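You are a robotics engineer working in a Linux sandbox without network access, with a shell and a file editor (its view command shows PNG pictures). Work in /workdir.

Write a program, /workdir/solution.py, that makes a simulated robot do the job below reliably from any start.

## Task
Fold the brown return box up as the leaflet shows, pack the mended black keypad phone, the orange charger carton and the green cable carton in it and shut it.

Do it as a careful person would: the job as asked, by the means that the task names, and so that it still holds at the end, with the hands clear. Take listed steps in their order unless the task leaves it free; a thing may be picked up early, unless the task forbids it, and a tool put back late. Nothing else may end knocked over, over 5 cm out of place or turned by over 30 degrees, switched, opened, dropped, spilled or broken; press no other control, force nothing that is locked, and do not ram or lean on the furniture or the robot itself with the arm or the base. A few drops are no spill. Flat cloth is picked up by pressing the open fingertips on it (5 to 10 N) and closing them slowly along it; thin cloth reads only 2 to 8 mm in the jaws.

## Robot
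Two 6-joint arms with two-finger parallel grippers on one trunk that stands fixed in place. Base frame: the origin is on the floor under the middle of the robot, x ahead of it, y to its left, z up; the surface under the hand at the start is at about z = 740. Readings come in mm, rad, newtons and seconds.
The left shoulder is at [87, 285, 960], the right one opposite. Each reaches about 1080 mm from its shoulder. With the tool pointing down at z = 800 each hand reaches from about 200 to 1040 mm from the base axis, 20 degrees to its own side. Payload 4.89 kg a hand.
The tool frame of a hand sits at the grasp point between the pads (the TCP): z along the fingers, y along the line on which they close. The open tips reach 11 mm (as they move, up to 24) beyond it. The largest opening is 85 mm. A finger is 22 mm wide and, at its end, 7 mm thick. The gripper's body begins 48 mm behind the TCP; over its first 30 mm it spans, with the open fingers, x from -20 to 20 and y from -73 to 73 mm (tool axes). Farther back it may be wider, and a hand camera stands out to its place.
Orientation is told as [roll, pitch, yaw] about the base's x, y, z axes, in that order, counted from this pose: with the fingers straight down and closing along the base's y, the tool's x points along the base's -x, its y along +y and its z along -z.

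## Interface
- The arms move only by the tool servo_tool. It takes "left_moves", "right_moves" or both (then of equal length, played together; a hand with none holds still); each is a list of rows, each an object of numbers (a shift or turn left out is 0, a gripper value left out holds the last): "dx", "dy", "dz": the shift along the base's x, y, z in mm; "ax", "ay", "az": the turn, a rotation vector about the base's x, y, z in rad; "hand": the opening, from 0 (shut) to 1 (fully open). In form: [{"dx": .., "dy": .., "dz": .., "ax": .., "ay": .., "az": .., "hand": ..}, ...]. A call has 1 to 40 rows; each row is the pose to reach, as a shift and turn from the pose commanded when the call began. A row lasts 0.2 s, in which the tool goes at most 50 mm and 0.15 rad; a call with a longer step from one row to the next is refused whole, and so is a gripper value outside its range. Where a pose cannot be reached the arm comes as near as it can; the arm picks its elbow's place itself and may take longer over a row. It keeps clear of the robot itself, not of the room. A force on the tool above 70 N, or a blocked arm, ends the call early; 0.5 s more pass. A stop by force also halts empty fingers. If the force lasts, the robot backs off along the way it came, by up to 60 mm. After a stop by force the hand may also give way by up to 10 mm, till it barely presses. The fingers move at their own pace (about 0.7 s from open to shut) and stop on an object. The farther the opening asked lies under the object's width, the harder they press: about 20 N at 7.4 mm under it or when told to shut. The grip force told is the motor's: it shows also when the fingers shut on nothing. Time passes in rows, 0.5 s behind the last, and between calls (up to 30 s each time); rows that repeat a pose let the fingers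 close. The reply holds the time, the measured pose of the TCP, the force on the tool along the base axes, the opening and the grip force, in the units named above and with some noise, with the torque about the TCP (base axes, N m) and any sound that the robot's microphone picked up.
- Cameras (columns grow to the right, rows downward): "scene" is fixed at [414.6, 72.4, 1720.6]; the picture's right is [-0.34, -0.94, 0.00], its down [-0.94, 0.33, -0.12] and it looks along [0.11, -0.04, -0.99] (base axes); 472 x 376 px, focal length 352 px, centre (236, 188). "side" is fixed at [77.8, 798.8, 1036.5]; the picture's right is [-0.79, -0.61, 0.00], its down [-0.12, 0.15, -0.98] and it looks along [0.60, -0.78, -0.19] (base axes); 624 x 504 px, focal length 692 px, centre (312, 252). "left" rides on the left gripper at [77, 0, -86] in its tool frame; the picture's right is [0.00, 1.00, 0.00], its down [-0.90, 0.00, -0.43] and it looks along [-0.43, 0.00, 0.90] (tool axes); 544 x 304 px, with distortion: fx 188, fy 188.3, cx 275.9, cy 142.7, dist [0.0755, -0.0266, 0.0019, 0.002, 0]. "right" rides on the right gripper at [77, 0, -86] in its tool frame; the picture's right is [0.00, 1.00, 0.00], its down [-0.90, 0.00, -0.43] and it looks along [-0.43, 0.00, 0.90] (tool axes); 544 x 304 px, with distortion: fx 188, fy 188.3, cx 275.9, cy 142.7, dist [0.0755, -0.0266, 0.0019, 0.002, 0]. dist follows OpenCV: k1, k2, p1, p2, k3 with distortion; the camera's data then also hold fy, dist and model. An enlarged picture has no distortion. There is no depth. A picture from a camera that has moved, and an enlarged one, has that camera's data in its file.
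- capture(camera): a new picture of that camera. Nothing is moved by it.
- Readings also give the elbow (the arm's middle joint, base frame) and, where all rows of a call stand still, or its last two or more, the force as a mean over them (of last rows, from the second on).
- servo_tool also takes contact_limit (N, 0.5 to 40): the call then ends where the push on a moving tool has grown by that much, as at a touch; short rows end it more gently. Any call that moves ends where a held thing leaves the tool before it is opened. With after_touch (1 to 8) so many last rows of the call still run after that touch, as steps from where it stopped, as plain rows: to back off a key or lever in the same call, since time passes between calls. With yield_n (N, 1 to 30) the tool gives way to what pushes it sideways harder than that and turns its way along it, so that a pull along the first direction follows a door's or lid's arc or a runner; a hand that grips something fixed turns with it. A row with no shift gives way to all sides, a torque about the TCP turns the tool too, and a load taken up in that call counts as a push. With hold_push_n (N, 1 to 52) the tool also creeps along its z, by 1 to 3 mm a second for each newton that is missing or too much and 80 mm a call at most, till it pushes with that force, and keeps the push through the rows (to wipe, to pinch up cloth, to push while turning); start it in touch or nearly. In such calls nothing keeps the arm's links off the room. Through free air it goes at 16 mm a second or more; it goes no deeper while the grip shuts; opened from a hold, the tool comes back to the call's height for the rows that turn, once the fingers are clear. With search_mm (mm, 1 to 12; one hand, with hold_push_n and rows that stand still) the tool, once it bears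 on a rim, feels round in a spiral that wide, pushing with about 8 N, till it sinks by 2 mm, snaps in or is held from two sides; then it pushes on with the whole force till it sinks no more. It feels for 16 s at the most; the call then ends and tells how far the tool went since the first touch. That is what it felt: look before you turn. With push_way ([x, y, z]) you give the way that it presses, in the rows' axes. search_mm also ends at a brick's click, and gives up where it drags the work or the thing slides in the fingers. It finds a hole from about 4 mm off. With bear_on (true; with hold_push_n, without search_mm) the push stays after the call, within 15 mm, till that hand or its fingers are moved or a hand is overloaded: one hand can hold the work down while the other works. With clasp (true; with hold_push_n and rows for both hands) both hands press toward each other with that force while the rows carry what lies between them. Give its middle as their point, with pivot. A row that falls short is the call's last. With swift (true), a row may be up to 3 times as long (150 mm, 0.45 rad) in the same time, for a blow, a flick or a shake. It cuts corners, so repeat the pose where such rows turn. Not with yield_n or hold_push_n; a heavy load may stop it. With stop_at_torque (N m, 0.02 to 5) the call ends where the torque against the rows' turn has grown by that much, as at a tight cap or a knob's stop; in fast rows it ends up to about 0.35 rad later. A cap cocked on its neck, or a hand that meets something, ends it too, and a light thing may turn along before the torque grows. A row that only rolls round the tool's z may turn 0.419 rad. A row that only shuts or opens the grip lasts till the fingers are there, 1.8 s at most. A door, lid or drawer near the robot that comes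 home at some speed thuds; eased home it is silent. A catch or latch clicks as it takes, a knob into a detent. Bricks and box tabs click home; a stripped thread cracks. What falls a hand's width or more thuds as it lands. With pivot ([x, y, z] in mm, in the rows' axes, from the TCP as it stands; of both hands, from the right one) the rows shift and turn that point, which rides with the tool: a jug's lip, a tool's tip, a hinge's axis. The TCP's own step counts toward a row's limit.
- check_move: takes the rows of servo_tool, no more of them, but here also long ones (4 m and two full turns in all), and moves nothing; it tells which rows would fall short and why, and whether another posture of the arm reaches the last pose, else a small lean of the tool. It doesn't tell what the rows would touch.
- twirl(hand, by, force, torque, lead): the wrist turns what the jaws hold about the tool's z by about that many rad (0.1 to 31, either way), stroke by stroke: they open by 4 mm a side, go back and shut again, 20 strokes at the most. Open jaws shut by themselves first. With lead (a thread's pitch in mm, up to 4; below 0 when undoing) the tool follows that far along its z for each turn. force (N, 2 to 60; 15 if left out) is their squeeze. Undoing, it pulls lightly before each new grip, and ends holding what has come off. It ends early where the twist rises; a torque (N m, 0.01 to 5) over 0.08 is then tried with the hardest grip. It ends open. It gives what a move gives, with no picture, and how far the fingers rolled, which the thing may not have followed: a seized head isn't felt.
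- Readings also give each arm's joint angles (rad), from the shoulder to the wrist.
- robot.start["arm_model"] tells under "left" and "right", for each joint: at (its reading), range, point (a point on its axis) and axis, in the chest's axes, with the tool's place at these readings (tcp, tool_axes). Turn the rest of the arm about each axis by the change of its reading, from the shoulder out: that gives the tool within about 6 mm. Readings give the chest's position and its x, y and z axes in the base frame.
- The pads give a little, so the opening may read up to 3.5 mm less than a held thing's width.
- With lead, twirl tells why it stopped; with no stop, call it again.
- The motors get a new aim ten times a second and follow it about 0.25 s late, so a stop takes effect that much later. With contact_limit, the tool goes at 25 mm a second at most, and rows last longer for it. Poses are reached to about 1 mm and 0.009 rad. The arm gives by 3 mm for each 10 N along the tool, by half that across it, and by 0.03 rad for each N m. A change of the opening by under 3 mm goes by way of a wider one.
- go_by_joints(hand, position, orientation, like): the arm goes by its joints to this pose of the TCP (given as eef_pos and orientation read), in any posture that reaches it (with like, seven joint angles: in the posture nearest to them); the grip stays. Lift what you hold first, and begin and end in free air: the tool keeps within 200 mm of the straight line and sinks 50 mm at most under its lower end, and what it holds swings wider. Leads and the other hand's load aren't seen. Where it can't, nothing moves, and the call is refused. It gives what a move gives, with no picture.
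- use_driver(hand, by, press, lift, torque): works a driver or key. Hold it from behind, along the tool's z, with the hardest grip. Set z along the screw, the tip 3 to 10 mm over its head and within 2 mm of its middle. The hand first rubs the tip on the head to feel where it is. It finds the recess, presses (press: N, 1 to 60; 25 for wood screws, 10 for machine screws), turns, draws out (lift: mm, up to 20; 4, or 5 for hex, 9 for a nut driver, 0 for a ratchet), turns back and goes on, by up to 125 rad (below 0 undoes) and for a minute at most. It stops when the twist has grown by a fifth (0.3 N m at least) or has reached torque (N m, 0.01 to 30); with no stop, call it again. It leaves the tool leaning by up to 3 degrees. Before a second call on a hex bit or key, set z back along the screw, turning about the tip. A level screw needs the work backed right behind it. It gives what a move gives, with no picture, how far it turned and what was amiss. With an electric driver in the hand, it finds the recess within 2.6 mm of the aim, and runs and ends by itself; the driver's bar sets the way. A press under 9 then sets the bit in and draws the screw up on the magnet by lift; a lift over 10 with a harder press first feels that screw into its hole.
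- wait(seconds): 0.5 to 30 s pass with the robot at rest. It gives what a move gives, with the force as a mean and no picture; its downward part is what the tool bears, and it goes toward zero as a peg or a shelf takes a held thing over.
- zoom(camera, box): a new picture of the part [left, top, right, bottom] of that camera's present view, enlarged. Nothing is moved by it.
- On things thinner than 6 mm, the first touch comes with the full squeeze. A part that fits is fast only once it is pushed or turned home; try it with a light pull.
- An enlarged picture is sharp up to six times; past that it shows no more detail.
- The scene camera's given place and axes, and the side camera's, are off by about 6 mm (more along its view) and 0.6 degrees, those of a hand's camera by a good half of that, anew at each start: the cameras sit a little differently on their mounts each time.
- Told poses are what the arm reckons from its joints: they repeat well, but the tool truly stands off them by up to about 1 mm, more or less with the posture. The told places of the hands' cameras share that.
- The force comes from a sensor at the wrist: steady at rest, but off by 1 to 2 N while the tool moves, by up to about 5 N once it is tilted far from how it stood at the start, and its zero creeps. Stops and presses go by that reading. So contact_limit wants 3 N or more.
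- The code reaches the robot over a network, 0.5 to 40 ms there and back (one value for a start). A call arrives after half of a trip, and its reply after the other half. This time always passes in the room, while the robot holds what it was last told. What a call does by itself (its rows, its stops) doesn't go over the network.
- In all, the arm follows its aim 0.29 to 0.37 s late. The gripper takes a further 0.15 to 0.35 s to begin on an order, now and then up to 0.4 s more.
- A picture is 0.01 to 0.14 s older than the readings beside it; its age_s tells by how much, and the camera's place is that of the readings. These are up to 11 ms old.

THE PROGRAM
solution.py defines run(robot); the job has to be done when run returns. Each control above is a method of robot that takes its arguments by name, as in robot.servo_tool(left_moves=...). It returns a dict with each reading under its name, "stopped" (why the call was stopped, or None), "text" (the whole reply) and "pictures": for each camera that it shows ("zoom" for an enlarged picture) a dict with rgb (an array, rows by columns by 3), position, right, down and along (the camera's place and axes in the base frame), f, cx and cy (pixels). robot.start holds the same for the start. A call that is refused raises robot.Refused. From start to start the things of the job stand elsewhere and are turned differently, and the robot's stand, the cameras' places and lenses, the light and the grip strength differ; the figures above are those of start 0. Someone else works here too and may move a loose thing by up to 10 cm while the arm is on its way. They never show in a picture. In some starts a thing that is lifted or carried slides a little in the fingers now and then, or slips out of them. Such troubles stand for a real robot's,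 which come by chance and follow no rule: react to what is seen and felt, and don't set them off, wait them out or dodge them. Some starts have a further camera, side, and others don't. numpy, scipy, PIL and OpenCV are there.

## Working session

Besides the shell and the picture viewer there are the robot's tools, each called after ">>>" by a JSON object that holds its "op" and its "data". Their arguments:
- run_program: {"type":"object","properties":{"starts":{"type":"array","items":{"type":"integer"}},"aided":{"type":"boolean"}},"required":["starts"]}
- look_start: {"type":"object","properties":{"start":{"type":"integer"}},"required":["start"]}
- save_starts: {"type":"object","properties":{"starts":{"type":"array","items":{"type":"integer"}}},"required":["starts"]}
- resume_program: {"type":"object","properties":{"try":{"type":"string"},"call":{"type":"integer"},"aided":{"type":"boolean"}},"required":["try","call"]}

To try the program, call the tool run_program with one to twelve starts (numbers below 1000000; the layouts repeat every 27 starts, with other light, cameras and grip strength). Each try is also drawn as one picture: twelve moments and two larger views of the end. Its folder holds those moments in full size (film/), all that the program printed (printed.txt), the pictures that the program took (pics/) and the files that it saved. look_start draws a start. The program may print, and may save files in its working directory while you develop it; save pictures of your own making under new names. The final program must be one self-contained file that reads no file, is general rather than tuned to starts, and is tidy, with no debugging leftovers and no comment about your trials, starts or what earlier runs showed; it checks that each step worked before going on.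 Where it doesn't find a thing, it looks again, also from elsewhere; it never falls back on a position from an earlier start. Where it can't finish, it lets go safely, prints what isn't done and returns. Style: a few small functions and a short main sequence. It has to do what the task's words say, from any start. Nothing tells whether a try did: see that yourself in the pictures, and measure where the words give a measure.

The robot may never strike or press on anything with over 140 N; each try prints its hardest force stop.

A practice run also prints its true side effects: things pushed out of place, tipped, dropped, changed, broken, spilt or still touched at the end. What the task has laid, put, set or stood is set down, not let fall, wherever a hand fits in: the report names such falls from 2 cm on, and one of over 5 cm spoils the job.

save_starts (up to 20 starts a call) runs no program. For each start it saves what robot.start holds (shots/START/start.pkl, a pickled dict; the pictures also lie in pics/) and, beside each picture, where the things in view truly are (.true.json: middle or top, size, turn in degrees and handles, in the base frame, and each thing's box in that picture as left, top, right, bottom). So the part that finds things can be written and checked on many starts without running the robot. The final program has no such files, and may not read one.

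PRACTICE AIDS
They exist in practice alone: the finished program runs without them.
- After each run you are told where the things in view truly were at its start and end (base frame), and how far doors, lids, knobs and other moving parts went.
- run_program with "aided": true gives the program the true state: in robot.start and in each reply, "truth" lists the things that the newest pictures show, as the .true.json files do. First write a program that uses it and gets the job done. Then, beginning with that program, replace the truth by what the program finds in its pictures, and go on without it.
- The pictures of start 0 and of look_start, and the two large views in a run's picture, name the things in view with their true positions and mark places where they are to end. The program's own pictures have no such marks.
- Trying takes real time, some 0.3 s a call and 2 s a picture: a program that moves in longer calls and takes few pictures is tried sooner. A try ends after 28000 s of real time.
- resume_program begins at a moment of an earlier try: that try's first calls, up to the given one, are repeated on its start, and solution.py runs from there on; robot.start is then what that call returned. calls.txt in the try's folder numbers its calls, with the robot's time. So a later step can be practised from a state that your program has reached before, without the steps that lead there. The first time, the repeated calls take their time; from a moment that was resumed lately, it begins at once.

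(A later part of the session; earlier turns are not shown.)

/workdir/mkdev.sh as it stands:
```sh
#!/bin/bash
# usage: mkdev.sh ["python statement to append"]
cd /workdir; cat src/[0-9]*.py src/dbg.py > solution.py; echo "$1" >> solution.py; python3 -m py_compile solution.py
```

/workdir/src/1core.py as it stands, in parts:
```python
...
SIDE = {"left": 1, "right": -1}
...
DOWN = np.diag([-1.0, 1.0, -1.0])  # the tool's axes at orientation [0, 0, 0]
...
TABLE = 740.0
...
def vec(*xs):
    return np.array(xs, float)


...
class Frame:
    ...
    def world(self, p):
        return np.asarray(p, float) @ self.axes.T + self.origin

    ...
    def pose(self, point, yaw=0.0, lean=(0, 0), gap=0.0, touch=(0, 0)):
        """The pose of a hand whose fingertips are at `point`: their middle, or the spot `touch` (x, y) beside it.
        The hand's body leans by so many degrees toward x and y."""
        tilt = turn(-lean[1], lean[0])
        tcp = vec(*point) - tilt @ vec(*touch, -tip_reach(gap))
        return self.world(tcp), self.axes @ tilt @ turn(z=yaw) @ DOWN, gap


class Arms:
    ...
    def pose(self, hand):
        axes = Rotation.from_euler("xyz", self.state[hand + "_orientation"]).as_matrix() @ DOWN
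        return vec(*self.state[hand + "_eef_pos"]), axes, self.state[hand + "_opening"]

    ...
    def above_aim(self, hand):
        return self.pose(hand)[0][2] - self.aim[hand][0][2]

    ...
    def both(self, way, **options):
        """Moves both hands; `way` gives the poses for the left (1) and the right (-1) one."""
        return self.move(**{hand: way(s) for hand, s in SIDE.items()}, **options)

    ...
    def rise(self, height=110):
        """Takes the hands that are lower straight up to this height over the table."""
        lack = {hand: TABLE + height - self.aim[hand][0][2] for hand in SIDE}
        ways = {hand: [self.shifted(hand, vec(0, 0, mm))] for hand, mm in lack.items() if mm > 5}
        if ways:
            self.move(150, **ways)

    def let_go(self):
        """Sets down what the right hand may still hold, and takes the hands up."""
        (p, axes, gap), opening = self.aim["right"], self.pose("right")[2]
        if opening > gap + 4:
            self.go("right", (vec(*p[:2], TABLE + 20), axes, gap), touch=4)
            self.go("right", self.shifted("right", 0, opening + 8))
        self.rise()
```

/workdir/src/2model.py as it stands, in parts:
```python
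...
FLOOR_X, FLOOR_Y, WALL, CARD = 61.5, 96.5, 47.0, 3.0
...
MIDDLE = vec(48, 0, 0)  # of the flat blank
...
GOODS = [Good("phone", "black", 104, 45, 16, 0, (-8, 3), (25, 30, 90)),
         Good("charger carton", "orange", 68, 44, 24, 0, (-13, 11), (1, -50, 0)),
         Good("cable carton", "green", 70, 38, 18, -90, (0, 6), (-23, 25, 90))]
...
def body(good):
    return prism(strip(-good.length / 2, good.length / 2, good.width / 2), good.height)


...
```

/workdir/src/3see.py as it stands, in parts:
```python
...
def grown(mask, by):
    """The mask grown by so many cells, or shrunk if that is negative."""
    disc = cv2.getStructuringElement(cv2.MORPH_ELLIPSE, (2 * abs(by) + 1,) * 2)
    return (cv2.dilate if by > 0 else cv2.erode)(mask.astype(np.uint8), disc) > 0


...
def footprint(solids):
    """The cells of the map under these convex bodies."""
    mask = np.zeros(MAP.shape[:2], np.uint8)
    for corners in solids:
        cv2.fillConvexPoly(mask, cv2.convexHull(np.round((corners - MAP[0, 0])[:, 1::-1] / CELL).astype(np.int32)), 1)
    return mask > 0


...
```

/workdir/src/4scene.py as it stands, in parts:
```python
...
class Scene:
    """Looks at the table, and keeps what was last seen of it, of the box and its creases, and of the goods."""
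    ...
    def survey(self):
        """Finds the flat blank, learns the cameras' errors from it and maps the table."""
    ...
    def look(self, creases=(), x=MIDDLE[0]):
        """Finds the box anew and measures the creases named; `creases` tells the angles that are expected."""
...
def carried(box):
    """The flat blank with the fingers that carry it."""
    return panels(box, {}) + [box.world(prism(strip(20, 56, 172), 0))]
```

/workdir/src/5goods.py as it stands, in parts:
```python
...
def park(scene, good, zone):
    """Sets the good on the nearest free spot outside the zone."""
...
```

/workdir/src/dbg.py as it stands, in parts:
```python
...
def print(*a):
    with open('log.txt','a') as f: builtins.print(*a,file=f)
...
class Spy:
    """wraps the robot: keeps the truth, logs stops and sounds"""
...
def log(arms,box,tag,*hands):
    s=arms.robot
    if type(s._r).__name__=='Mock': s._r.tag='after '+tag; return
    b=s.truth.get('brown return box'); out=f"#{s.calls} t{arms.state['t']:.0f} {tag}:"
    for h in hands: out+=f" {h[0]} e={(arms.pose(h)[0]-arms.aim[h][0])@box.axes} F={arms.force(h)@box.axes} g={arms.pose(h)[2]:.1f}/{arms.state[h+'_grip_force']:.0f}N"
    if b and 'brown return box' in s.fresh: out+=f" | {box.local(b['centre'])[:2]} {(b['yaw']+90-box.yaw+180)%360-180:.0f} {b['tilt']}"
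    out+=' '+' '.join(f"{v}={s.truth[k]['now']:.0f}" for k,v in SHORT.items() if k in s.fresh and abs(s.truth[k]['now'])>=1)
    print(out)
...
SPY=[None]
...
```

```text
truly, at the start (base frame, mm): brown return box middle [610.0, 211.0, 741.0], turned 50.0 degrees; mended black keypad phone middle [430.0, 82.0, 748.0], turned 29.0 degrees; brown return box inside top [609.0, 212.0, 743.0], turned 50.0 degrees; orange charger carton middle [687.0, -79.0, 752.0], turned -9.0 degrees; green cable carton middle [549.0, -10.0, 749.0], turned 117.0 degrees; brown return box right lid wing middle [550.0, 403.0, 741.0], turned to 0.0 degrees (shut 90.0, open 0.0); brown return box right back ear middle [621.0, 358.0, 741.0], turned to 0.0 degrees (shut 90.0, open 0.0); brown return box back wall middle [544.0, 266.0, 741.0], turned to -0.0 degrees (shut 90.0, open 0.0); brown return box lid middle [483.0, 317.0, 741.0], turned to 0.0 degrees (shut 90.0, open 0.0); brown return box lid flap middle [425.0, 365.0, 741.0], turned to -0.0 degrees (shut 90.0, open 0.0); brown return box right side middle [687.0, 304.0, 741.0], turned to 0.0 degrees (shut 90.0, open 0.0); brown return box left lid wing middle [411.0, 234.0, 741.0], turned to 0.0 degrees (shut 90.0, open 0.0); brown return box left back ear middle [468.0, 173.0, 741.0], turned to 0.0 degrees (shut 90.0, open 0.0); brown return box front wall middle [676.0, 157.0, 741.0], turned to -0.0 degrees (shut 90.0, open 0.0); brown return box left side middle [534.0, 119.0, 741.0], turned to 0.0 degrees (shut 90.0, open 0.0); brown return box right front ear middle [754.0, 248.0, 741.0], turned to -0.0 degrees (shut 90.0, open 0.0)
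truly, at the end (base frame, mm): brown return box middle [455.0, 220.0, 741.0], turned -87.0 degrees; mended black keypad phone middle [478.0, 252.0, 751.0], turned -178.0 degrees; brown return box inside top [456.0, 220.0, 743.0], turned -87.0 degrees; orange charger carton middle [458.0, 171.0, 755.0], turned -88.0 degrees; green cable carton middle [430.0, 244.0, 752.0], turned -177.0 degrees; brown return box left lid wing middle [455.0, 311.0, 771.0], turned to 91.3 degrees (shut 90.0, open 0.0); brown return box right lid wing middle [463.0, 128.0, 771.0], turned to 91.7 degrees (shut 90.0, open 0.0); brown return box left side middle [450.0, 316.0, 765.0], turned to 90.4 degrees (shut 90.0, open 0.0); brown return box right side middle [459.0, 123.0, 765.0], turned to 90.4 degrees (shut 90.0, open 0.0); brown return box lid middle [462.0, 220.0, 789.0], turned to 92.6 degrees (shut 90.0, open 0.0); brown return box left back ear middle [510.0, 292.0, 765.0], turned to 89.4 degrees (shut 90.0, open 0.0); brown return box right front ear middle [399.0, 150.0, 765.0], turned to 89.6 degrees (shut 90.0, open 0.0); brown return box right back ear middle [516.0, 152.0, 765.0], turned to 89.4 degrees (shut 90.0, open 0.0); brown return box left front ear middle [393.0, 284.0, 765.0], turned to 89.6 degrees (shut 90.0, open 0.0); brown return box wall top middle [396.0, 217.0, 789.0], turned to 86.3 degrees (shut 90.0, open 0.0); brown return box lid flap middle [404.0, 217.0, 770.0], turned to 87.0 degrees (shut 90.0, open 0.0)
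truly, parts that move: brown return box right lid wing turns from 90 (shut) to 0 (open) degrees: 0 at the start, 0 to 161.1 on the way, 91.7 at the end; brown return box right back ear turns from 90 (shut) to 0 (open) degrees: 0 at the start, -70.6 to 170.1 on the way, 89.4 at the end; brown return box back wall turns from 90 (shut) to 0 (open) degrees: -0 at the start, -0.3 to 90.6 on the way, 87.3 at the end; brown return box lid turns from 90 (shut) to 0 (open) degrees: 0 at the start, -0.2 to 92.6 on the way, 92.6 at the end; brown return box lid flap turns from 90 (shut) to 0 (open) degrees: -0 at the start, -0 to 120 on the way, 87 at the end; brown return box right side turns from 90 (shut) to 0 (open) degrees: 0 at the start, -0.1 to 158.4 on the way, 90.4 at the end; brown return box left lid wing turns from 90 (shut) to 0 (open) degrees: 0 at the start, 0 to 160.5 on the way, 91.3 at the end; brown return box left back ear turns from 90 (shut) to 0 (open) degrees: 0 at the start, -72.9 to 170.6 on the way, 89.4 at the end

start 156: the program ran to its end; ended at 508 s after 301 calls; force stops 0; side effects: none; picture: runs/074_start156/film.png
truly, at the start (base frame, mm): brown return box middle [599.0, -10.0, 741.0], turned -69.0 degrees; mended black keypad phone middle [586.0, -218.0, 748.0], turned 78.0 degrees; brown return box inside top [601.0, -9.0, 743.0], turned -69.0 degrees; orange charger carton middle [586.0, -330.0, 752.0], turned 15.0 degrees; green cable carton middle [687.0, -307.0, 749.0], turned -54.0 degrees; brown return box left side middle [555.0, 102.0, 741.0], turned to 0.0 degrees (shut 90.0, open 0.0); brown return box left front ear middle [474.0, 70.0, 741.0], turned to -0.0 degrees (shut 90.0, open 0.0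); brown return box left back ear middle [634.0, 133.0, 741.0], turned to 0.0 degrees (shut 90.0, open 0.0); yellow polishing cloth middle [503.0, -522.0, 760.0], its own corners [[577.0, -471.0, 741.0], [560.0, -564.0, 743.0], [438.0, -598.0, 741.0], [524.0, -459.0, 750.0]], 24% lying open; brown return box front wall middle [520.0, -41.0, 741.0], turned to -0.0 degrees (shut 90.0, open 0.0); brown return box back wall middle [679.0, 21.0, 741.0], turned to -0.0 degrees (shut 90.0, open 0.0); brown return box left lid wing middle [716.0, 153.0, 741.0], turned to 0.0 degrees (shut 90.0, open 0.0); brown return box wall top middle [495.0, -51.0, 741.0], turned to -0.0 degrees (shut 90.0, open 0.0); brown return box inner wall middle [470.0, -60.0, 741.0], turned to -0.0 degrees (shut 90.0, open 0.0); brown return box lid middle [753.0, 50.0, 741.0], turned to -0.0 degrees (shut 90.0, open 0.0); brown return box right front ear middle [562.0, -154.0, 741.0], turned to -0.0 degrees (shut 90.0, open 0.0)
truly, at the end (base frame, mm): brown return box middle [506.0, 36.0, 741.0], turned -88.0 degrees; mended black keypad phone middle [530.0, 67.0, 751.0], turned -178.0 degrees; brown return box inside top [508.0, 36.0, 743.0], turned -88.0 degrees; orange charger carton middle [512.0, -14.0, 755.0], turned 91.0 degrees; green cable carton middle [484.0, 61.0, 752.0], turned 1.0 degrees; brown return box left lid wing middle [508.0, 128.0, 772.0], turned to 90.8 degrees (shut 90.0, open 0.0); brown return box right lid wing middle [513.0, -56.0, 772.0], turned to 91.3 degrees (shut 90.0, open 0.0); brown return box right side middle [509.0, -60.0, 765.0], turned to 90.4 degrees (shut 90.0, open 0.0); brown return box left side middle [503.0, 132.0, 765.0], turned to 90.4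 degrees (shut 90.0, open 0.0); brown return box lid middle [513.0, 36.0, 789.0], turned to 92.2 degrees (shut 90.0, open 0.0); brown return box left back ear middle [563.0, 107.0, 765.0], turned to 89.4 degrees (shut 90.0, open 0.0); brown return box right front ear middle [450.0, -33.0, 765.0], turned to 89.6 degrees (shut 90.0, open 0.0); brown return box right back ear middle [567.0, -32.0, 765.0], turned to 89.4 degrees (shut 90.0, open 0.0); brown return box left front ear middle [446.0, 101.0, 765.0], turned to 89.6 degrees (shut 90.0, open 0.0); brown return box wall top middle [448.0, 34.0, 789.0], turned to 87.9 degrees (shut 90.0, open 0.0); brown return box lid flap middle [456.0, 34.0, 770.0], turned to 87.3 degrees (shut 90.0, open 0.0)
truly, parts that move: brown return box left side turns from 90 (shut) to 0 (open) degrees: 0 at the start, 0 to 158.8 on the way, 90.4 at the end; brown return box left front ear turns from 90 (shut) to 0 (open) degrees: -0 at the start, -71.8 to 167.4 on the way, 89.6 at the end; brown return box left back ear turns from 90 (shut) to 0 (open) degrees: 0 at the start, -71.8 to 172 on the way, 89.4 at the end; brown return box front wall turns from 90 (shut) to 0 (open) degrees: -0 at the start, -0.1 to 90.6 on the way, 89.4 at the end; brown return box back wall turns from 90 (shut) to 0 (open) degrees: -0 at the start, -0.2 to 90.5 on the way, 87.2 at the end; brown return box left lid wing turns from 90 (shut) to 0 (open) degrees: 0 at the start, 0 to 159.7 on the way, 90.8 at the end; brown return box wall top turns from 90 (shut) to 0 (open) degrees: -0 at the start, -0 to 98.5 on the way, 87.9 at the end; brown return box inner wall turns from 90 (shut) to 0 (open) degrees: -0 at the start, -0 to 108.7 on the way, 91.2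 at the end
```

```bash
cd /workdir
for r in runs/074_*; do echo "$r: $(grep -h 'trouble\|isn.t\|couldn' $r/log.txt | cut -c1-70 | sort | uniq -c | tr -s ' ' | tr '\n' '|')"; done; cut -c1-190 runs/074_start149/log.txt | head -40;  cut -c1-190 runs/074_start151/log.txt | head -36
```

```text
runs/074_start135: 
runs/074_start139: 
runs/074_start140: 
runs/074_start142: 
runs/074_start144: 
runs/074_start145:  1 trouble: the charger carton found no room|
runs/074_start147:  1 trouble: the fingers have no room at the cable carton|
runs/074_start149:  1 the blank isn't laid out; not done: fold the right side, fold the left| 14 trouble: the blank isn't between the hands|
runs/074_start150: 
runs/074_start151:  1 the blank isn't laid out; not done: fold the right side, fold the left| 13 trouble: the blank isn't between the hands|
runs/074_start155:  2 trouble: the blank isn't between the hands|
runs/074_start156: 
   fit 0.93 [417. 171.] 56.0 err [1.9 2.5] 2.0 tilt 0 
   fit 0.93 [416.7 168.5] 54.3 err [-0.3  1.4] 0.3 tilt 0 
   phone [ 349.6 -219.8] -89 own 0.43 thing 0.81 share 0.81 err [-0.4 -0.8] 1
   charger carton [372.9 -47.8] 87 own 0.34 thing 0.96 share 0.69 err [0.9 0.2] 0
   cable carton [ 461.5 -151.9] 45 own 0.31 thing 0.89 share 0.85 err [-0.5  1.1] -1
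   charger carton [372.  -51.7] 84 own 0.28 thing 0.98 share 0.53 err [-0.  -3.7] -3
#26 t34 gripped: r e=[0.1 0.1 0.5] F=[-1.1 -0.1 -0.2] g=44.4/17N | [223.3 -22.7] -30 0 
#29 t40 set down: r e=[0. 0. 0.] F=[ 0.7 -0.6 -0.5] g=44.4/16N | [ 46. 246.] 54 0 
#38 t55 squeezed: l e=[0.1 0.2 0.3] F=[ 0.5 -0.1  0.1] g=0.0/15N r e=[-0.5  0.1 -0.3] F=[-0.9 -0.9 -0.7] g=0.0/15N | [0.2 2.2] -0 0 
trouble: the blank isn't between the hands
   fit 0.97 [413.2 170.9] 54.2 err [-0.3  1.9] 0.2 tilt 0 
#51 t76 squeezed: l e=[ 0.3 -0.5  0.2] F=[-0.1 -0.1  0.1] g=0.0/16N r e=[-0.   0.4 -0.2] F=[-0.9 -0.5 -1.7] g=0.0/16N | [1.  2.2] -0 0 
trouble: the blank isn't between the hands
   fit 0.97 [410.4 173.6] 54.1 err [-0.5  1.7] 0.1 tilt 0 
#64 t96 squeezed: l e=[-0.5  0.3 -0. ] F=[ 0.4 -0.2  0. ] g=0.0/16N r e=[0.3 0.5 0.1] F=[-0.4  0.2 -0.8] g=0.0/16N | [0.6 3.3] -0 0 
trouble: the blank isn't between the hands
   fit 0.97 [406.4 176.2] 54.1 err [-0.8  1.4] 0.1 tilt 0 
#77 t116 squeezed: l e=[-0.1  0.1 -0. ] F=[ 0.6 -0.4 -0.4] g=0.0/16N r e=[-0.4  0.4  0. ] F=[-1.1 -0.2 -0.6] g=0.0/11N | [0.9 3.6] -0 0 
trouble: the blank isn't between the hands
   fit 0.96 [402.7 179. ] 54.0 err [-0.7  1.1] -0.0 tilt 0 
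#90 t136 squeezed: l e=[ 0.6 -0.3  0.3] F=[ 0.1  0.8 -0.5] g=0.0/14N r e=[-0.1  0.4 -0.4] F=[-0.8 -0.3 -0.7] g=0.0/14N | [0.8 3.9] 0 0 
trouble: the blank isn't between the hands
   fit 0.96 [398.8 182.1] 53.9 err [-0.6  1. ] -0.1 tilt 0 
#103 t156 squeezed: l e=[ 0.3 -0.6  0.3] F=[ 0.4  0.1 -0.5] g=0.0/16N r e=[-0.1  0.4  0. ] F=[-1.2 -0.7 -1. ] g=0.0/17N | [0.7 4. ] 0 0 
trouble: the blank isn't between the hands
   fit 0.96 [394.6 185.2] 53.7 err [-0.7  1.2] -0.3 tilt 0 
#116 t177 squeezed: l e=[ 0.3 -0.1 -0.2] F=[ 0.2  0.7 -0.1] g=0.0/16N r e=[-0.6  0.4  0.1] F=[-0.9  0.2 -0.6] g=0.0/16N | [0.5 2.4] 0 0 
trouble: the blank isn't between the hands
   fit 0.97 [391.5 187.6] 53.7 err [-0.4  1.6] -0.3 tilt 0 
#129 t197 squeezed: l e=[ 0.3  0.3 -0. ] F=[ 0.4 -0.1 -0.1] g=0.0/16N r e=[0.2 1.  0.1] F=[-0.8 -0.2 -0.5] g=0.0/16N | [0.4 3.4] 0 0 
trouble: the blank isn't between the hands
   fit 0.96 [387.5 190.6] 53.5 err [-0.4  1.6] -0.5 tilt 0 
#142 t217 squeezed: l e=[-0.3 -0.4  0.1] F=[0.  0.  0.4] g=0.0/15N r e=[-0.2  0.5  0.3] F=[-0.1 -0.2 -1.2] g=0.0/16N | [0.4 3.4] -0 0 
trouble: the blank isn't between the hands
   fit 0.96 [383.7 193.2] 53.5 err [-0.6  1.2] 0.5 tilt 0 
#155 t237 squeezed: l e=[ 0.1 -0.6 -0.1] F=[0.6 0.5 0.4] g=0.0/16N r e=[-0.5  0.8  0.3] F=[-1.  -0.8 -0.9] g=0.0/16N | [0.6 3.8] -0 0 
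trouble: the blank isn't between the hands
   fit 0.96 [379.9 196.4] 53.5 err [-0.3  1.1] 0.5 tilt 0 
#168 t257 squeezed: l e=[-0.3  2.6 -1.1] F=[ 0.2  8.3 -0.6] g=0.0/16N r e=[-0.1 -2.4  0.8] F=[-1.4 -8.5 -1. ] g=0.0/16N | [ 1.1 -0.5] -0 0 RS=1
#169 t259 squeezed: l e=[-0.3  0.  -0.2] F=[ 0.3 -0.2  0.2] g=0.0/16N r e=[-0.1  0.3  0.4] F=[-0.6 -0.  -0.4] g=0.0/15N | [-1.  33.5] 22 0 RS=1
   fit 0.98 [423. 129.] 56.0 err [ 0.3 -5.8] 1.0 tilt 0 
   fit 0.98 [418.  130.9] 55.2 err [-0.9 -0.6] 0.2 tilt 0 
   phone [ 599.2 -192.9] 12 own 0.35 thing 0.65 share 0.78 err [ 0.2 -0.9] -0
   charger carton [353.7 -90.3] -34 own 0.36 thing 0.97 share 0.76 err [ 1.7 -2.3] -1
   cable carton [563.8 -52.2] 49 own 0.32 thing 0.95 share 0.92 err [-0.2 -1.2] -1
   charger carton [351.3 -87.5] -33 own 0.28 thing 0.99 share 0.58 err [-0.7  0.5] -0
#26 t34 gripped: r e=[-0.2  0.4  0.1] F=[-0.4 -0.1  0.2] g=44.1/27N | [-64.5 220.2] 88 0 
#29 t39 set down: r e=[0. 0. 0.] F=[0.  0.  0.3] g=44.1/27N | [-118.1  217.1] 100 0 
   cable carton [565.  -52.1] 50 own 0.27 thing 0.94 share 0.87 err [ 1.  -1.1] -0
#37 t50 gripped: r e=[0.4 0.2 0.6] F=[-0.6  0.2  3.1] g=69.3/26N | [ 45.8 231.1] 5 0 
#40 t56 set down: r e=[0. 0. 0.] F=[0.  0.  0.7] g=69.3/26N | [266.6 -55.9] -80 0 
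#49 t71 squeezed: l e=[-0.1  0.  -0.3] F=[ 0.4  0.4 -0.2] g=0.0/22N r e=[ 0.8  0.3 -0.4] F=[0.2 0.  0.1] g=0.0/22N | [0.8 4.2] -0 0 
trouble: the blank isn't between the hands
   fit 0.97 [415.  132.9] 55.4 err [-0.9 -0.6] 0.4 tilt 0 
#62 t91 squeezed: l e=[-0.4  0.6 -0.2] F=[ 0.4  0.6 -0.4] g=0.0/17N r e=[ 0.5  0.6 -0.5] F=[-0.2 -0.   0.1] g=0.0/18N | [0.9 4.2] -0 0 
trouble: the blank isn't between the hands
   fit 0.97 [412.2 134.8] 55.3 err [-0.9 -0.9] 0.3 tilt 0 
#75 t112 squeezed: l e=[ 0.3 -0.   0.1] F=[ 0.7  0.1 -0.3] g=0.0/14N r e=[ 0.7  0.3 -0.2] F=[ 0.1 -0.   0.1] g=0.0/20N | [0.6 3.1] -0 0 
trouble: the blank isn't between the hands
   fit 0.97 [409.6 136.6] 55.3 err [-0.6  0.1] 0.3 tilt 0 
#88 t132 squeezed: l e=[0.3 0.2 0.2] F=[ 0.7  0.4 -0.5] g=0.0/20N r e=[ 0.8  0.5 -0.3] F=[-0.1  0.  -0.2] g=0.0/15N | [0.5 3.5] -0 0 
trouble: the blank isn't between the hands
   fit 0.97 [407.  138.6] 55.4 err [-0.4 -0.2] 0.4 tilt 0 
#101 t153 squeezed: l e=[-0.2  0.4 -0. ] F=[ 0.1  0.4 -0.6] g=0.0/22N r e=[ 0.4 -0.2 -0.6] F=[-0.3 -0.2 -0.4] g=0.0/21N | [0.3 3.8] -0 0 
trouble: the blank isn't between the hands
   fit 0.97 [404.2 140. ] 55.3 err [-0.7 -0.8] 0.3 tilt 0 
#114 t173 squeezed: l e=[-0.1  0.   0.1] F=[ 0.3  0.7 -0.4] g=0.0/14N r e=[ 0.8  0.  -0.4] F=[-0.1  0.1 -0.2] g=0.0/22N | [1.2 3.6] -0 0 
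trouble: the blank isn't between the hands
   fit 0.97 [401.5 141.4] 55.2 err [-1.6 -0.5] 0.2 tilt 0 
#127 t194 squeezed: l e=[-0.   0.3 -0.3] F=[ 0.6  0.3 -0.4] g=0.0/22N r e=[ 0.1  0.6 -0.8] F=[ 0.5 -0.   0.2] g=0.0/22N | [1.5 4.1] -0 0 
trouble: the blank isn't between the hands
   fit 0.97 [398.6 143.6] 55.1 err [-1.4 -0.4] 0.1 tilt 0 
#140 t214 squeezed: l e=[-0.3  0.6 -0.2] F=[ 0.7  0.2 -0.6] g=0.0/22N r e=[ 0.6 -0.3 -0.5] F=[ 0.1 -0.2 -0.1] g=0.0/22N | [0.5 3.5] -0 0 
trouble: the blank isn't between the hands
   fit 0.97 [395.7 145.5] 55.2 err [-0.6 -0. ] 0.2 tilt 0 
#153 t234 squeezed: l e=[-0.5 -0.3  0.1] F=[ 1.3  0.7 -0.4] g=0.0/22N r e=[ 0.5  0.2 -0.7] F=[ 0.4  0.  -0.1] g=0.0/22N | [0.6 3.6] -0 0 
```

```bash
cd /workdir && cat > dev/c4.py <<'E'
def run(robot):
    SPY[0]=robot=Spy(robot); scene=Scene(robot); scene.survey(); arms=scene.arms
    zone=grown(footprint(carried(scene.box)),8)
    for g in GOODS:
        if (footprint([scene.goods[g].world(body(g))])&zone).any():
            try: park(scene,g,zone)
            except Missed: arms.let_go()
    for press,maxlean in ((0.4,10),(0.7,10),(1.2,10),(0.4,0),(0.7,0)):
        scene.look(); flip=1; table={1:0,-1:0}; print('---',press,maxlean)
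        def at(s, frame, clear, z):
            point = (38, flip * s * (FLOOR_Y + WALL + clear), table[s] + z)
            lean = np.clip((335 - frame.world(point)[0]) / 5, 0, maxlean) * frame.axes[0, :2]
            return frame.pose(point, 90 - 90 * flip, lean, touch=(0, -7 * flip * s))
        def stop_at(*points, speed=230):
            for clear, z in points:
                arms.both(lambda s: [at(s, scene.box, clear, z)], speed=speed)
                if z<5:
                    rot=np.degrees(Rotation.from_matrix(arms.pose('left')[1]@arms.aim['left'][1].T).as_rotvec())@scene.box.axes
                    log(arms,scene.box,f'{clear} {z} rot {rot}','left','right')
        try:
            stop_at((4, 80), (4, 7)); stop_at((4,-3),speed=6)
            table.update({s: max(arms.above_aim(hand) - 3, -1.5) for hand, s in SIDE.items()}); print(table)
            stop_at((4,-press),(0,-press),(-4.5,-press),(-4.5,4),(-4.5,1.5),speed=12)
            stop_at((8,5),speed=30)
        except Missed as why: print(why)
        arms.rise()
E
./mkdev.sh "$(cat dev/c4.py)"
```

```text
(no output)
```

>>> {"op": "run_program", "data": {"starts": [149,151], "aided": true}}

```text
start 149: the program ran to its end; ended at 147 s after 101 calls; force stops 0; side effects: none; picture: runs/075_start149/film.png
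truly, at the start (base frame, mm): brown return box middle [418.0, 168.0, 741.0], turned -36.0 degrees; mended black keypad phone middle [350.0, -219.0, 748.0], turned -180.0 degrees; brown return box inside top [419.0, 170.0, 743.0], turned -36.0 degrees; orange charger carton middle [372.0, -48.0, 752.0], turned -3.0 degrees; green cable carton middle [462.0, -153.0, 749.0], turned 136.0 degrees; green bench cloth middle [574.0, -426.0, 765.0], its own corners [[494.0, -411.0, 755.0], [491.0, -486.0, 745.0], [538.0, -469.0, 767.0], [599.0, -316.0, 741.0]], 22% lying open; brown return box right lid wing middle [604.0, 241.0, 741.0], turned to 0.0 degrees (shut 90.0, open 0.0); brown return box lid flap middle [558.0, 364.0, 741.0], turned to 0.0 degrees (shut 90.0, open 0.0); brown return box lid middle [514.0, 303.0, 741.0], turned to 0.0 degrees (shut 90.0, open 0.0); brown return box right back ear middle [565.0, 167.0, 741.0], turned to 0.0 degrees (shut 90.0, open 0.0); brown return box back wall middle [467.0, 238.0, 741.0], turned to 0.0 degrees (shut 90.0, open 0.0); box folding leaflet middle [827.0, 67.0, 873.0], turned -91.0 degrees; brown return box left lid wing middle [427.0, 369.0, 741.0], turned to 0.0 degrees (shut 90.0, open 0.0); yellow polishing cloth middle [353.0, -422.0, 760.0], its own corners [[427.0, -371.0, 741.0], [410.0, -464.0, 743.0], [288.0, -498.0, 741.0], [374.0, -359.0, 750.0]], 24% lying open; brown return box right side middle [515.0, 98.0, 741.0], turned to 0.0 degrees (shut 90.0, open 0.0); brown return box right front ear middle [464.0, 27.0, 741.0], turned to -0.0 degrees (shut 90.0, open 0.0)
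truly, at the end (base frame, mm): brown return box middle [413.0, 171.0, 742.0], turned -36.0 degrees; mended black keypad phone middle [350.0, -219.0, 748.0], turned -180.0 degrees; brown return box inside top [414.0, 173.0, 743.0], turned -36.0 degrees; orange charger carton middle [359.0, -68.0, 752.0], turned -136.0 degrees; green cable carton middle [462.0, -153.0, 749.0], turned 136.0 degrees; brown return box right side middle [510.0, 101.0, 742.0], turned to 0.3 degrees (shut 90.0, open 0.0); brown return box left side middle [316.0, 242.0, 742.0], turned to 0.4 degrees (shut 90.0, open 0.0); brown return box right back ear middle [560.0, 169.0, 742.0], turned to 0.0 degrees (shut 90.0, open 0.0); brown return box left back ear middle [366.0, 310.0, 742.0], turned to 0.1 degrees (shut 90.0, open 0.0); brown return box right front ear middle [459.0, 30.0, 742.0], turned to 0.1 degrees (shut 90.0, open 0.0); brown return box left front ear middle [265.0, 171.0, 742.0], turned to 0.1 degrees (shut 90.0, open 0.0); brown return box right lid wing middle [600.0, 243.0, 742.0], turned to 0.0 degrees (shut 90.0, open 0.0); brown return box left lid wing middle [423.0, 371.0, 742.0], turned to 0.1 degrees (shut 90.0, open 0.0); brown return box back wall middle [463.0, 240.0, 742.0], turned to -0.1 degrees (shut 90.0, open 0.0); brown return box front wall middle [363.0, 102.0, 742.0], turned to 0.1 degrees (shut 90.0, open 0.0); brown return box lid middle [510.0, 305.0, 742.0], turned to 0.2 degrees (shut 90.0, open 0.0)
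truly, parts that move: brown return box right lid wing turns from 90 (shut) to 0 (open) degrees: 0 at the start, 0 to 0 on the way, 0 at the end; brown return box lid flap turns from 90 (shut) to 0 (open) degrees: 0 at the start, 0 to 0 on the way, 0 at the end; brown return box lid turns from 90 (shut) to 0 (open) degrees: 0 at the start, 0 to 0.2 on the way, 0.2 at the end; brown return box right back ear turns from 90 (shut) to 0 (open) degrees: 0 at the start, 0 to 0 on the way, 0 at the end; brown return box back wall turns from 90 (shut) to 0 (open) degrees: 0 at the start, -0.2 to 0.1 on the way, -0.1 at the end; brown return box left lid wing turns from 90 (shut) to 0 (open) degrees: 0 at the start, 0 to 0.1 on the way, 0.1 at the end; brown return box right side turns from 90 (shut) to 0 (open) degrees: 0 at the start, 0 to 0.8 on the way, 0.3 at the end; brown return box right front ear turns from 90 (shut) to 0 (open) degrees: -0 at the start, -0 to 0.1 on the way, 0.1 at the end

start 151: the program ran to its end; ended at 124 s after 86 calls; force stops 1, the hardest at 70 N; side effects: none; picture: runs/075_start151/film.png
truly, at the start (base frame, mm): brown return box middle [418.0, 132.0, 741.0], turned -35.0 degrees; mended black keypad phone middle [599.0, -192.0, 748.0], turned -78.0 degrees; brown return box inside top [419.0, 133.0, 743.0], turned -35.0 degrees; orange charger carton middle [352.0, -88.0, 752.0], turned -123.0 degrees; green cable carton middle [564.0, -51.0, 749.0], turned 140.0 degrees; green bench cloth middle [524.0, -426.0, 765.0], its own corners [[444.0, -411.0, 755.0], [441.0, -486.0, 745.0], [488.0, -469.0, 767.0], [549.0, -316.0, 741.0]], 22% lying open; brown return box right lid wing middle [603.0,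 207.0, 741.0], turned to 0.0 degrees (shut 90.0, open 0.0); box folding leaflet middle [771.0, 80.0, 873.0], turned -93.0 degrees; brown return box lid flap middle [555.0, 330.0, 741.0], turned to 0.0 degrees (shut 90.0, open 0.0); brown return box lid middle [512.0, 268.0, 741.0], turned to 0.0 degrees (shut 90.0, open 0.0); brown return box right back ear middle [564.0, 133.0, 741.0], turned to 0.0 degrees (shut 90.0, open 0.0); brown return box back wall middle [466.0, 202.0, 741.0], turned to 0.0 degrees (shut 90.0, open 0.0); brown return box right front ear middle [466.0, -8.0, 741.0], turned to -0.0 degrees (shut 90.0, open 0.0); brown return box right side middle [516.0, 63.0, 741.0], turned to 0.0 degrees (shut 90.0, open 0.0); brown return box left lid wing middle [424.0, 332.0, 741.0], turned to 0.0 degrees (shut 90.0, open 0.0); brown return box left back ear middle [368.0, 270.0, 741.0], turned to 0.0 degrees (shut 90.0, open 0.0)
truly, at the end (base frame, mm): brown return box middle [417.0, 131.0, 742.0], turned -35.0 degrees; mended black keypad phone middle [599.0, -192.0, 748.0], turned -78.0 degrees; brown return box inside top [418.0, 133.0, 743.0], turned -35.0 degrees; orange charger carton middle [352.0, -88.0, 752.0], turned -123.0 degrees; green cable carton middle [564.0, -51.0, 749.0], turned 140.0 degrees; brown return box left side middle [318.0, 200.0, 742.0], turned to 0.4 degrees (shut 90.0, open 0.0); brown return box right side middle [516.0, 63.0, 742.0], turned to 0.9 degrees (shut 90.0, open 0.0); brown return box right back ear middle [564.0, 133.0, 742.0], turned to -0.0 degrees (shut 90.0, open 0.0); brown return box left back ear middle [366.0, 269.0, 742.0], turned to 0.0 degrees (shut 90.0, open 0.0); brown return box left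 front ear middle [269.0, 127.0, 742.0], turned to -0.0 degrees (shut 90.0, open 0.0); brown return box right front ear middle [466.0, -9.0, 742.0], turned to -0.0 degrees (shut 90.0, open 0.0); brown return box right lid wing middle [602.0, 208.0, 742.0], turned to 0.1 degrees (shut 90.0, open 0.0); brown return box left lid wing middle [422.0, 332.0, 742.0], turned to 0.0 degrees (shut 90.0, open 0.0); brown return box back wall middle [465.0, 202.0, 742.0], turned to -0.1 degrees (shut 90.0, open 0.0); box folding leaflet middle [771.0, 80.0, 873.0], turned -93.0 degrees; brown return box front wall middle [369.0, 61.0, 742.0], turned to 0.0 degrees (shut 90.0, open 0.0)
truly, parts that move: brown return box right lid wing turns from 90 (shut) to 0 (open) degrees: 0 at the start, 0 to 0.1 on the way, 0.1 at the end; brown return box lid flap turns from 90 (shut) to 0 (open) degrees: 0 at the start, 0 to 0 on the way, 0 at the end; brown return box lid turns from 90 (shut) to 0 (open) degrees: 0 at the start, 0 to 0.1 on the way, 0.1 at the end; brown return box right back ear turns from 90 (shut) to 0 (open) degrees: 0 at the start, 0 to 0 on the way, -0 at the end; brown return box back wall turns from 90 (shut) to 0 (open) degrees: 0 at the start, -0.2 to 0 on the way, -0.1 at the end; brown return box right front ear turns from 90 (shut) to 0 (open) degrees: -0 at the start, -0 to -0 on the way, -0 at the end; brown return box right side turns from 90 (shut) to 0 (open) degrees: 0 at the start, 0 to 1.6 on the way, 0.9 at the end; brown return box left lid wing turns from 90 (shut) to 0 (open) degrees: 0 at the start, 0 to 0 on the way, 0 at the end
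```

```bash
cd /workdir && for n in 149 151; do grep -v 'own\|gripped\|set down\|fit ' runs/075_start$n/log.txt | sed 's/g=0.0\/[0-9]*N//g; s/^#[0-9]* t[0-9]* //' | cut -c1-170; done
```

```text
--- 0.4 10
4 -3 rot [-0.2 -0.2  0.1]: l e=[-0.4 -0.2  2.5] F=[-0.8  0.9  9.9]  r e=[-0.6  0.2  2.6] F=[-1.7 -0.5  5.6]  | [ 0.7 -1.6] -0 0 
{1: np.float64(-0.4844515727459111), -1: np.float64(-0.39999999999997726)}
4 -0.4 rot [-0.2 -0.1  0.1]: l e=[-0.4 -0.2  0.5] F=[0.2 0.  4.1]  r e=[-0.6  0.2  0.4] F=[-0.5 -0.6  2.6]  | [ 0.7 -1.6] -0 0 
0 -0.4 rot [-0.1  0.2  0.2]: l e=[0.4 0.4 0.8] F=[0.4 0.9 3.4]  r e=[-0.8 -1.   0.4] F=[-0.8 -1.4  2. ]  | [ 0.7 -1.6] -0 0 
-4.5 -0.4 rot [ 0.4 -0.   0.2]: l e=[-0.   2.1  0.7] F=[0.4 7.5 6.3]  r e=[-0.7 -3.   0.5] F=[ 1.2 -8.7  1.2]  | [ 1.5 -1. ] -0 0 
-4.5 4 rot [0.6 0.1 0.2]: l e=[-0.6  2.9 -1.7] F=[ 0.2  7.1 -0.3]  r e=[-0.9 -2.4 -0.5] F=[-0.1 -8.2 -0.9]  | [ 0.9 -0.2] -0 0 
-4.5 1.5 rot [0.6 0.1 0.2]: l e=[-0.5  2.1 -0.8] F=[0.2 7.6 0.4]  r e=[-0.9 -2.8 -0.6] F=[-0.9 -8.7 -0.5]  | [ 0.9 -0.2] -0 0 
--- 0.7 10
4 -3 rot [-0.1 -0.1 -0.2]: l e=[ 0.4 -0.1  2.8] F=[-0.8  1.5  9.8]  r e=[-0.3  0.2  2.6] F=[-3.3  0.6  5.1]  | [ 0.9 -1.3] -0 0 
{1: np.float64(-0.19909197449203475), -1: np.float64(-0.39999999999997726)}
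4 -0.7 rot [-0.1 -0.1 -0.2]: l e=[ 0.5 -0.   0.8] F=[0.2 0.5 3.8]  r e=[-0.3  0.2  0.7] F=[-1.8 -0.1  1.8]  | [ 0.9 -1.3] -0 0 
0 -0.7 rot [ 0.   0.2 -0.2]: l e=[-0.2  0.4  0.7] F=[0.8 1.7 4.4]  r e=[-0.3 -0.7  0.7] F=[-0.9 -2.4  1.5]  | [ 0.9 -1.3] -0 0 
-4.5 -0.7 rot [ 0.6 -0.1 -0. ]: l e=[-0.   2.2  0.8] F=[1.6 8.1 4.7]  r e=[-1.  -2.9  0.8] F=[-0.3 -7.3  0.8]  | [ 0.3 -0.5] -0 0 
-4.5 4 rot [ 0.8 -0.  -0.2]: l e=[-0.5  2.2 -1.6] F=[ 0.3  8.3 -0.7]  r e=[-1.5 -2.5 -1. ] F=[-0.8 -8.6 -0.5]  | [ 0.3 -0.5] -0 0 
-4.5 1.5 rot [ 0.7 -0.  -0.2]: l e=[-0.5  2.7 -0.9] F=[0.4 7.5 0.5]  r e=[-1.  -2.2 -0.6] F=[-0.8 -7.3 -0.7]  | [-0.3  0.3] -0 0 
--- 1.2 10
4 -3 rot [-0.3  0.   0.1]: l e=[ 0.4 -0.2  2.8] F=[-0.8  2.1 10.5]  r e=[-0.4 -0.1  2.8] F=[-3.1  0.2  5.2]  | [ 0.5 -1.6] -0 0 
{1: np.float64(-0.2094040460033284), -1: np.float64(-0.20000000000004547)}
4 -1.2 rot [-0.2  0.1  0.1]: l e=[ 0.5 -0.1  1.3] F=[-0.3  0.8  4.4]  r e=[-0.4 -0.1  1.2] F=[-1.6 -0.8  1.6]  | [ 0.5 -1.6] -0 0 
0 -1.2 rot [ 0.1 -0.1  0. ]: l e=[0.  0.5 1.2] F=[-0.1  2.3  4.4]  r e=[-0.6 -0.9  1.2] F=[-1.  -1.8  2.6]  | [ 0.5 -1.6] -0 0 
-4.5 -1.2 rot [0.5 0.1 0.1]: l e=[0.1 2.8 1.2] F=[1.7 8.9 5.1]  r e=[-0.8 -2.8  1.2] F=[-1.2 -7.8  1.8]  | [ 0.7 -0.2] -0 0 
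-4.5 4 rot [0.6 0.2 0.1]: l e=[-0.1  2.3 -1.3] F=[ 0.   6.8 -0.4]  r e=[-1.2 -2.8 -0.6] F=[-0.4 -7.5 -1.6]  | [-0.1 -0.8] -0 0 
-4.5 1.5 rot [0.7 0.2 0.1]: l e=[-0.2  2.7 -0.9] F=[-0.1  7.1 -0.1]  r e=[-0.6 -2.4 -0.6] F=[-0.1 -7.  -0.6]  | [ 0.7 -0.2] -0 0 
--- 0.4 0
4 -3 rot [-0.2 -0.1 -0.2]: l e=[-0.   0.3  2.6] F=[-0.4  1.2 11. ]  r e=[-1.1  0.   2.7] F=[-2.7  0.7  5.6]  | [ 1.2 -1.1] -0 0 
{1: np.float64(-0.39999999999997726), -1: np.float64(-0.2999999999999545)}
4 -0.4 rot [-0.1  0.  -0.2]: l e=[-0.   0.3  0.4] F=[0.5 0.3 4.7]  r e=[-1.   0.1  0.4] F=[-1.6  0.5  1.8]  | [ 1.2 -1.1] -0 0 
0 -0.4 rot [-0.1  0.  -0.2]: l e=[0.3 0.4 0.4] F=[ 1.3 -0.4  7.2]  r e=[-0.5 -0.4  0.4] F=[-1.4 -1.4  2.2]  | [ 1.2 -1.1] -0 0 
-4.5 -0.4 rot [ 0.3 -0.  -0.1]: l e=[-0.5  2.6  0.5] F=[-0.1  9.2  6.2]  r e=[-1.1 -2.9  0.4] F=[ 0.  -7.   1.4]  | [ 0.6 -0.3] -0 0 
-4.5 4 rot [0.4 0.  0. ]: l e=[-0.3  2.5 -1.5] F=[ 0.7  7.4 -0.3]  r e=[-1.3 -2.6 -0.9] F=[-0.4 -7.3 -2. ]  | [ 0.6 -0.3] -0 0 
-4.5 1.5 rot [ 0.3 -0.  -0.1]: l e=[-0.6  2.6 -0.8] F=[ 0.8  6.7 -0.2]  r e=[-1.6 -2.7 -1. ] F=[-0.7 -7.9 -0.7]  | [ 0.6 -0.3] -0 0 
--- 0.7 0
4 -3 rot [-0.1 -0.1  0. ]: l e=[ 0.2 -0.2  3. ] F=[-0.2  1.3 11.5]  r e=[-0.9  0.   2.5] F=[-2.5  0.2  6. ]  | [ 0.4 -1.5] -0 0 
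{1: np.float64(0.0), -1: np.float64(-0.5)}
4 -0.7 rot [-0.1 -0.1  0. ]: l e=[ 0.2 -0.2  0.8] F=[ 0.6 -0.4  0.8]  r e=[-0.9  0.   0.7] F=[-0.8 -0.1  2.6]  | [ 0.4 -1.5] -0 0 
0 -0.7 rot [-0.1 -0.1  0. ]: l e=[0.5 0.3 0.5] F=[-0.1  0.3  0.2]  r e=[-0.6 -0.8  0.7] F=[-0.7 -1.2  2. ]  | [ 0.4 -1.5] -0 0 
-4.5 -0.7 rot [ 0.3 -0.1  0. ]: l e=[-0.4  2.3  0.4] F=[0.5 6.6 1.5]  r e=[-1.  -3.4  0.8] F=[-0.7 -7.4  1.7]  | [-0.2 -0.6] -0 0 
-4.5 4 rot [ 0.3 -0.1  0. ]: l e=[-0.4  2.6 -0.6] F=[ 0.1  5.9 -0.5]  r e=[-0.9 -3.2 -0.3] F=[-0.8 -6.2 -0.9]  | [-0.2 -0.6] -0 0 
-4.5 1.5 rot [ 0.3 -0.1  0. ]: l e=[-0.4  2.7 -0.3] F=[0.1 6.7 0.1]  r e=[-0.7 -2.8 -0.2] F=[-0.7 -7.  -0.6]  | [ 0.6 -0.1] -0 0 
--- 0.4 10
4 -3 rot [-0.2 -0.3 -0.1]: l e=[-0.4 -0.2  3.1] F=[-0.3  2.1  9.8]  r e=[0.4 0.2 3.2] F=[-1.8  0.5  7.3]  | [1.1 0.2] -0 0 
{1: np.float64(0.10105883290657403), -1: np.float64(0.20000000000004547)}
4 -0.4 rot [-0.1 -0.2 -0.1]: l e=[-0.3 -0.1  0.5] F=[0.5 1.4 4.1]  r e=[0.3 0.1 0.4] F=[-0.  -0.1  0.9]  | [1.1 0.2] -0 0 
0 -0.4 rot [-0.1  0.2 -0.1]: l e=[0.  0.2 0.6] F=[0.9 1.8 2.7]  r e=[0.2 0.2 0.5] F=[ 0.3 -0.3  0. ]  | [1.1 0.2] -0 0 
-4.5 -0.4 rot [ 0.5 -0.1  0.1]: l e=[-0.3  2.3  0.6] F=[-0.5 10.5  5.7]  r e=[-0.3 -2.7  0.9] F=[-0.1 -7.5  0.5]  | [1.1 0.2] -0 0 
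-4.5 4 rot [0.5 0.1 0. ]: l e=[-0.3  2.5 -0.8] F=[ 0.2  7.7 -0.5]  r e=[-0.  -2.7  0.4] F=[ 0.  -7.5 -0.2]  | [1.1 0.2] -0 0 LS=1 RS=1
-4.5 1.5 rot [0.5 0.1 0. ]: l e=[-0.5  2.3 -0.7] F=[ 0.6  7.9 -0.2]  r e=[ 0.2 -2.5  0.2] F=[-0.1 -8.1 -0.1]  | [1.1 0.2] -0 0 RS=2
--- 0.7 10
4 -3 rot [-0.1 -0.1  0. ]: l e=[-0.2  0.2  3.3] F=[-0.8  2.4  9.2]  r e=[ 0.6 -0.5  3.3] F=[-1.8  0.2  6.8]  | [0.9 0.8] -0 0 RS=1
{1: np.float64(0.2930180183391258), -1: np.float64(0.2999999999999545)}
4 -0.7 rot [-0.1 -0.1  0. ]: l e=[-0.2  0.2  0.8] F=[-0.3  1.   3.6]  r e=[ 0.6 -0.5  0.7] F=[-0.4 -0.1  2.6]  | [0.9 0.8] -0 0 RS=1
0 -0.7 rot [-0.2 -0.2  0.1]: l e=[-0.  -0.7  0.8] F=[0.7 1.1 3.4]  r e=[ 0.2 -0.6  0.7] F=[-0.5 -1.2  3.1]  | [0.9 0.8] -0 0 RS=1
-4.5 -0.7 rot [ 0.4 -0.3  0.2]: l e=[-0.3  2.6  0.4] F=[2.1 9.5 6.2]  r e=[ 0.3 -3.   0.6] F=[ 0.2 -7.7  2.3]  | [0.9 0.8] -0 0 RS=1
-4.5 4 rot [ 0.6 -0.2  0.1]: l e=[-0.6  2.4 -1.1] F=[ 0.4  9.1 -0.1]  r e=[ 0.6 -2.7  0.1] F=[-0.1 -8.2  0. ]  | [0.1 0.3] -0 0 RS=1
-4.5 1.5 rot [ 0.6 -0.2  0.1]: l e=[-0.7  2.3 -0.6] F=[ 1.   9.1 -0.2]  r e=[ 0.6 -2.6  0.2] F=[-0.1 -9.1 -0.4]  | [0.1 0.3] -0 0 RS=1
--- 1.2 10
4 -3 rot [-0.  -0.2  0. ]: l e=[-0.2 -0.5  3.1] F=[-0.3  1.6  9.5]  r e=[0.5 0.  3.1] F=[-2.   0.2  7. ]  | [1.4 0.6] -0 0 RS=1
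{1: np.float64(0.08560565160428268), -1: np.float64(0.10000000000002274)}
4 -1.2 rot [ 0. -0.  0.]: l e=[-0.2 -0.5  1.4] F=[0.5 0.6 3.9]  r e=[0.5 0.  1.2] F=[-0.5 -0.5  3.3]  | [1.4 0.6] -0 0 RS=1
0 -1.2 rot [ 0.1 -0.2  0.1]: l e=[-0.1  0.1  1.4] F=[0.6 2.5 3.6]  r e=[0.  0.1 1.3] F=[-0.3 -1.3  2.9]  | [1.4 0.6] -0 0 RS=1
-4.5 -1.2 rot [ 0.6 -0.2  0.1]: l e=[-0.6  2.8  1.2] F=[ 1.6 10.3  5. ]  r e=[ 0.7 -2.6  1.5] F=[-0.7 -8.4  2.2]  | [0.6 0.1] -0 0 RS=1
-4.5 4 rot [ 0.7 -0.2  0.1]: l e=[-1.2  2.2 -1. ] F=[ 0.6  8.3 -0.7]  r e=[ 0.2 -2.6  0.3] F=[-0.3 -8.4  0.2]  | [0.6 0.1] -0 0 RS=1
-4.5 1.5 rot [ 0.6 -0.2  0.1]: l e=[-0.6  2.6 -1. ] F=[ 0.5  9.  -0.2]  r e=[ 0.1 -2.8 -0.2] F=[ 0.2 -9.   0.3]  | [0.6 0.1] -0 0 RS=1
--- 0.4 0
4 -3 rot [-0.1 -0.1  0.2]: l e=[ 0.1 -0.3  3.1] F=[-0.1  1.9  9.9]  r e=[ 0.2 -0.6  3.2] F=[-2.2  0.9  7.1]  | [0.8 0.2] -0 0 RS=1
{1: np.float64(0.10000000000002274), -1: np.float64(0.20000000000004547)}
4 -0.4 rot [-0.1 -0.1  0.2]: l e=[ 0.1 -0.3  0.4] F=[ 0.5 -0.   0.3]  r e=[ 0.2 -0.6  0.4] F=[ 0.1 -0.   1.1]  | [0.8 0.2] -0 0 RS=1
0 -0.4 rot [-0.1 -0.1  0.1]: l e=[-0.4 -0.   0.5] F=[0.2 0.3 0. ]  r e=[ 0.1 -0.4  0.5] F=[ 0.4 -0.2  0.3]  | [0.8 0.2] -0 0 RS=1
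-4.5 -0.4 rot [0.4 0.  0.1]: l e=[-0.6  2.4  0.4] F=[-0.2  9.1  3. ]  r e=[ 0.4 -2.4  0.7] F=[ 0.1 -7.5 -0.1]  | [0.8 0.2] -0 0 RS=1
-4.5 4 rot [0.5 0.  0.1]: l e=[-0.3  2.1 -0.9] F=[ 0.   7.9 -0.5]  r e=[ 0.9 -2.7  0.5] F=[-0.4 -8.3 -0.1]  | [0.8 0.2] -0 0 
-4.5 1.5 rot [0.4 0.  0.1]: l e=[-0.7  2.7 -0.7] F=[ 0.3  7.7 -0.4]  r e=[ 0.6 -2.8  0.9] F=[ 0.2 -7.7 -0.3]  | [0.8 0.2] 1 0 
--- 0.7 0
4 -3 rot [-0.2 -0.1  0.1]: l e=[-0.4 -0.8  3.2] F=[-0.6 -0.7  9.4]  r e=[ 0.5 -0.5  3.3] F=[-1.6  0.6  7.3]  | [0.4 0.1] -1 0 
{1: np.float64(0.20000000000004547), -1: np.float64(0.2999999999999545)}
4 -0.7 rot [-0.2 -0.1  0.1]: l e=[-0.3 -0.6  0.7] F=[ 0.4 -1.4  2.9]  r e=[ 0.5 -0.5  0.7] F=[-0.6  0.4  3. ]  | [0.4 0.1] -1 0 
   STOP stopped in row 2 (left hand): the force on the tool passed its limit at 70 N (the readings are from after the stop); the commanded pose is now the measured one
stopped in row 2 (left hand): the force on the tool passed its limit at 70 N (the readings are from after the stop); the commanded pose is now the measured one
```

```bash
cd /workdir && python3 - <<'E'
s=open('dev/c4.py').read()
s=s.replace("for press,maxlean in ((0.4,10),(0.7,10),(1.2,10),(0.4,0),(0.7,0)):","for side,mid,press,maxlean in ((1,0,0.4,10),(0,0,0.4,10),(1,1,0.4,10),(1,0,0.7,10),(1,0,1.2,10),(1,0,0.4,10)):")
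s=s.replace("print('---',press,maxlean)","print('--- aside',side,'mid',mid,press,maxlean)")
s=s.replace("""            stop_at((4, 80), (4, 7));""","""            if side: arms.both(lambda s:[(vec(at(s, scene.box, 0, 0)[0][0], scene.box.world(MIDDLE)[1] + 140 * s, TABLE + 160), DOWN, 0)])
            stop_at((4, 80), (4, 7));""")
s=s.replace("print(table)","print(np.round(list(table.values()),1),np.round(arms.state['left_joint angles'],2).tolist())")
s=s.replace("stop_at((4,-press),(0,-press),(-4.5,-press),(-4.5,4),(-4.5,1.5),speed=12)","stop_at((4,-press),*[(0,-press)]*mid,(-4.5,-press),(-4.5,4),speed=12)")
open('dev/c4.py','w').write(s)
E
./mkdev.sh "$(cat dev/c4.py)"
```

```text
(no output)
```

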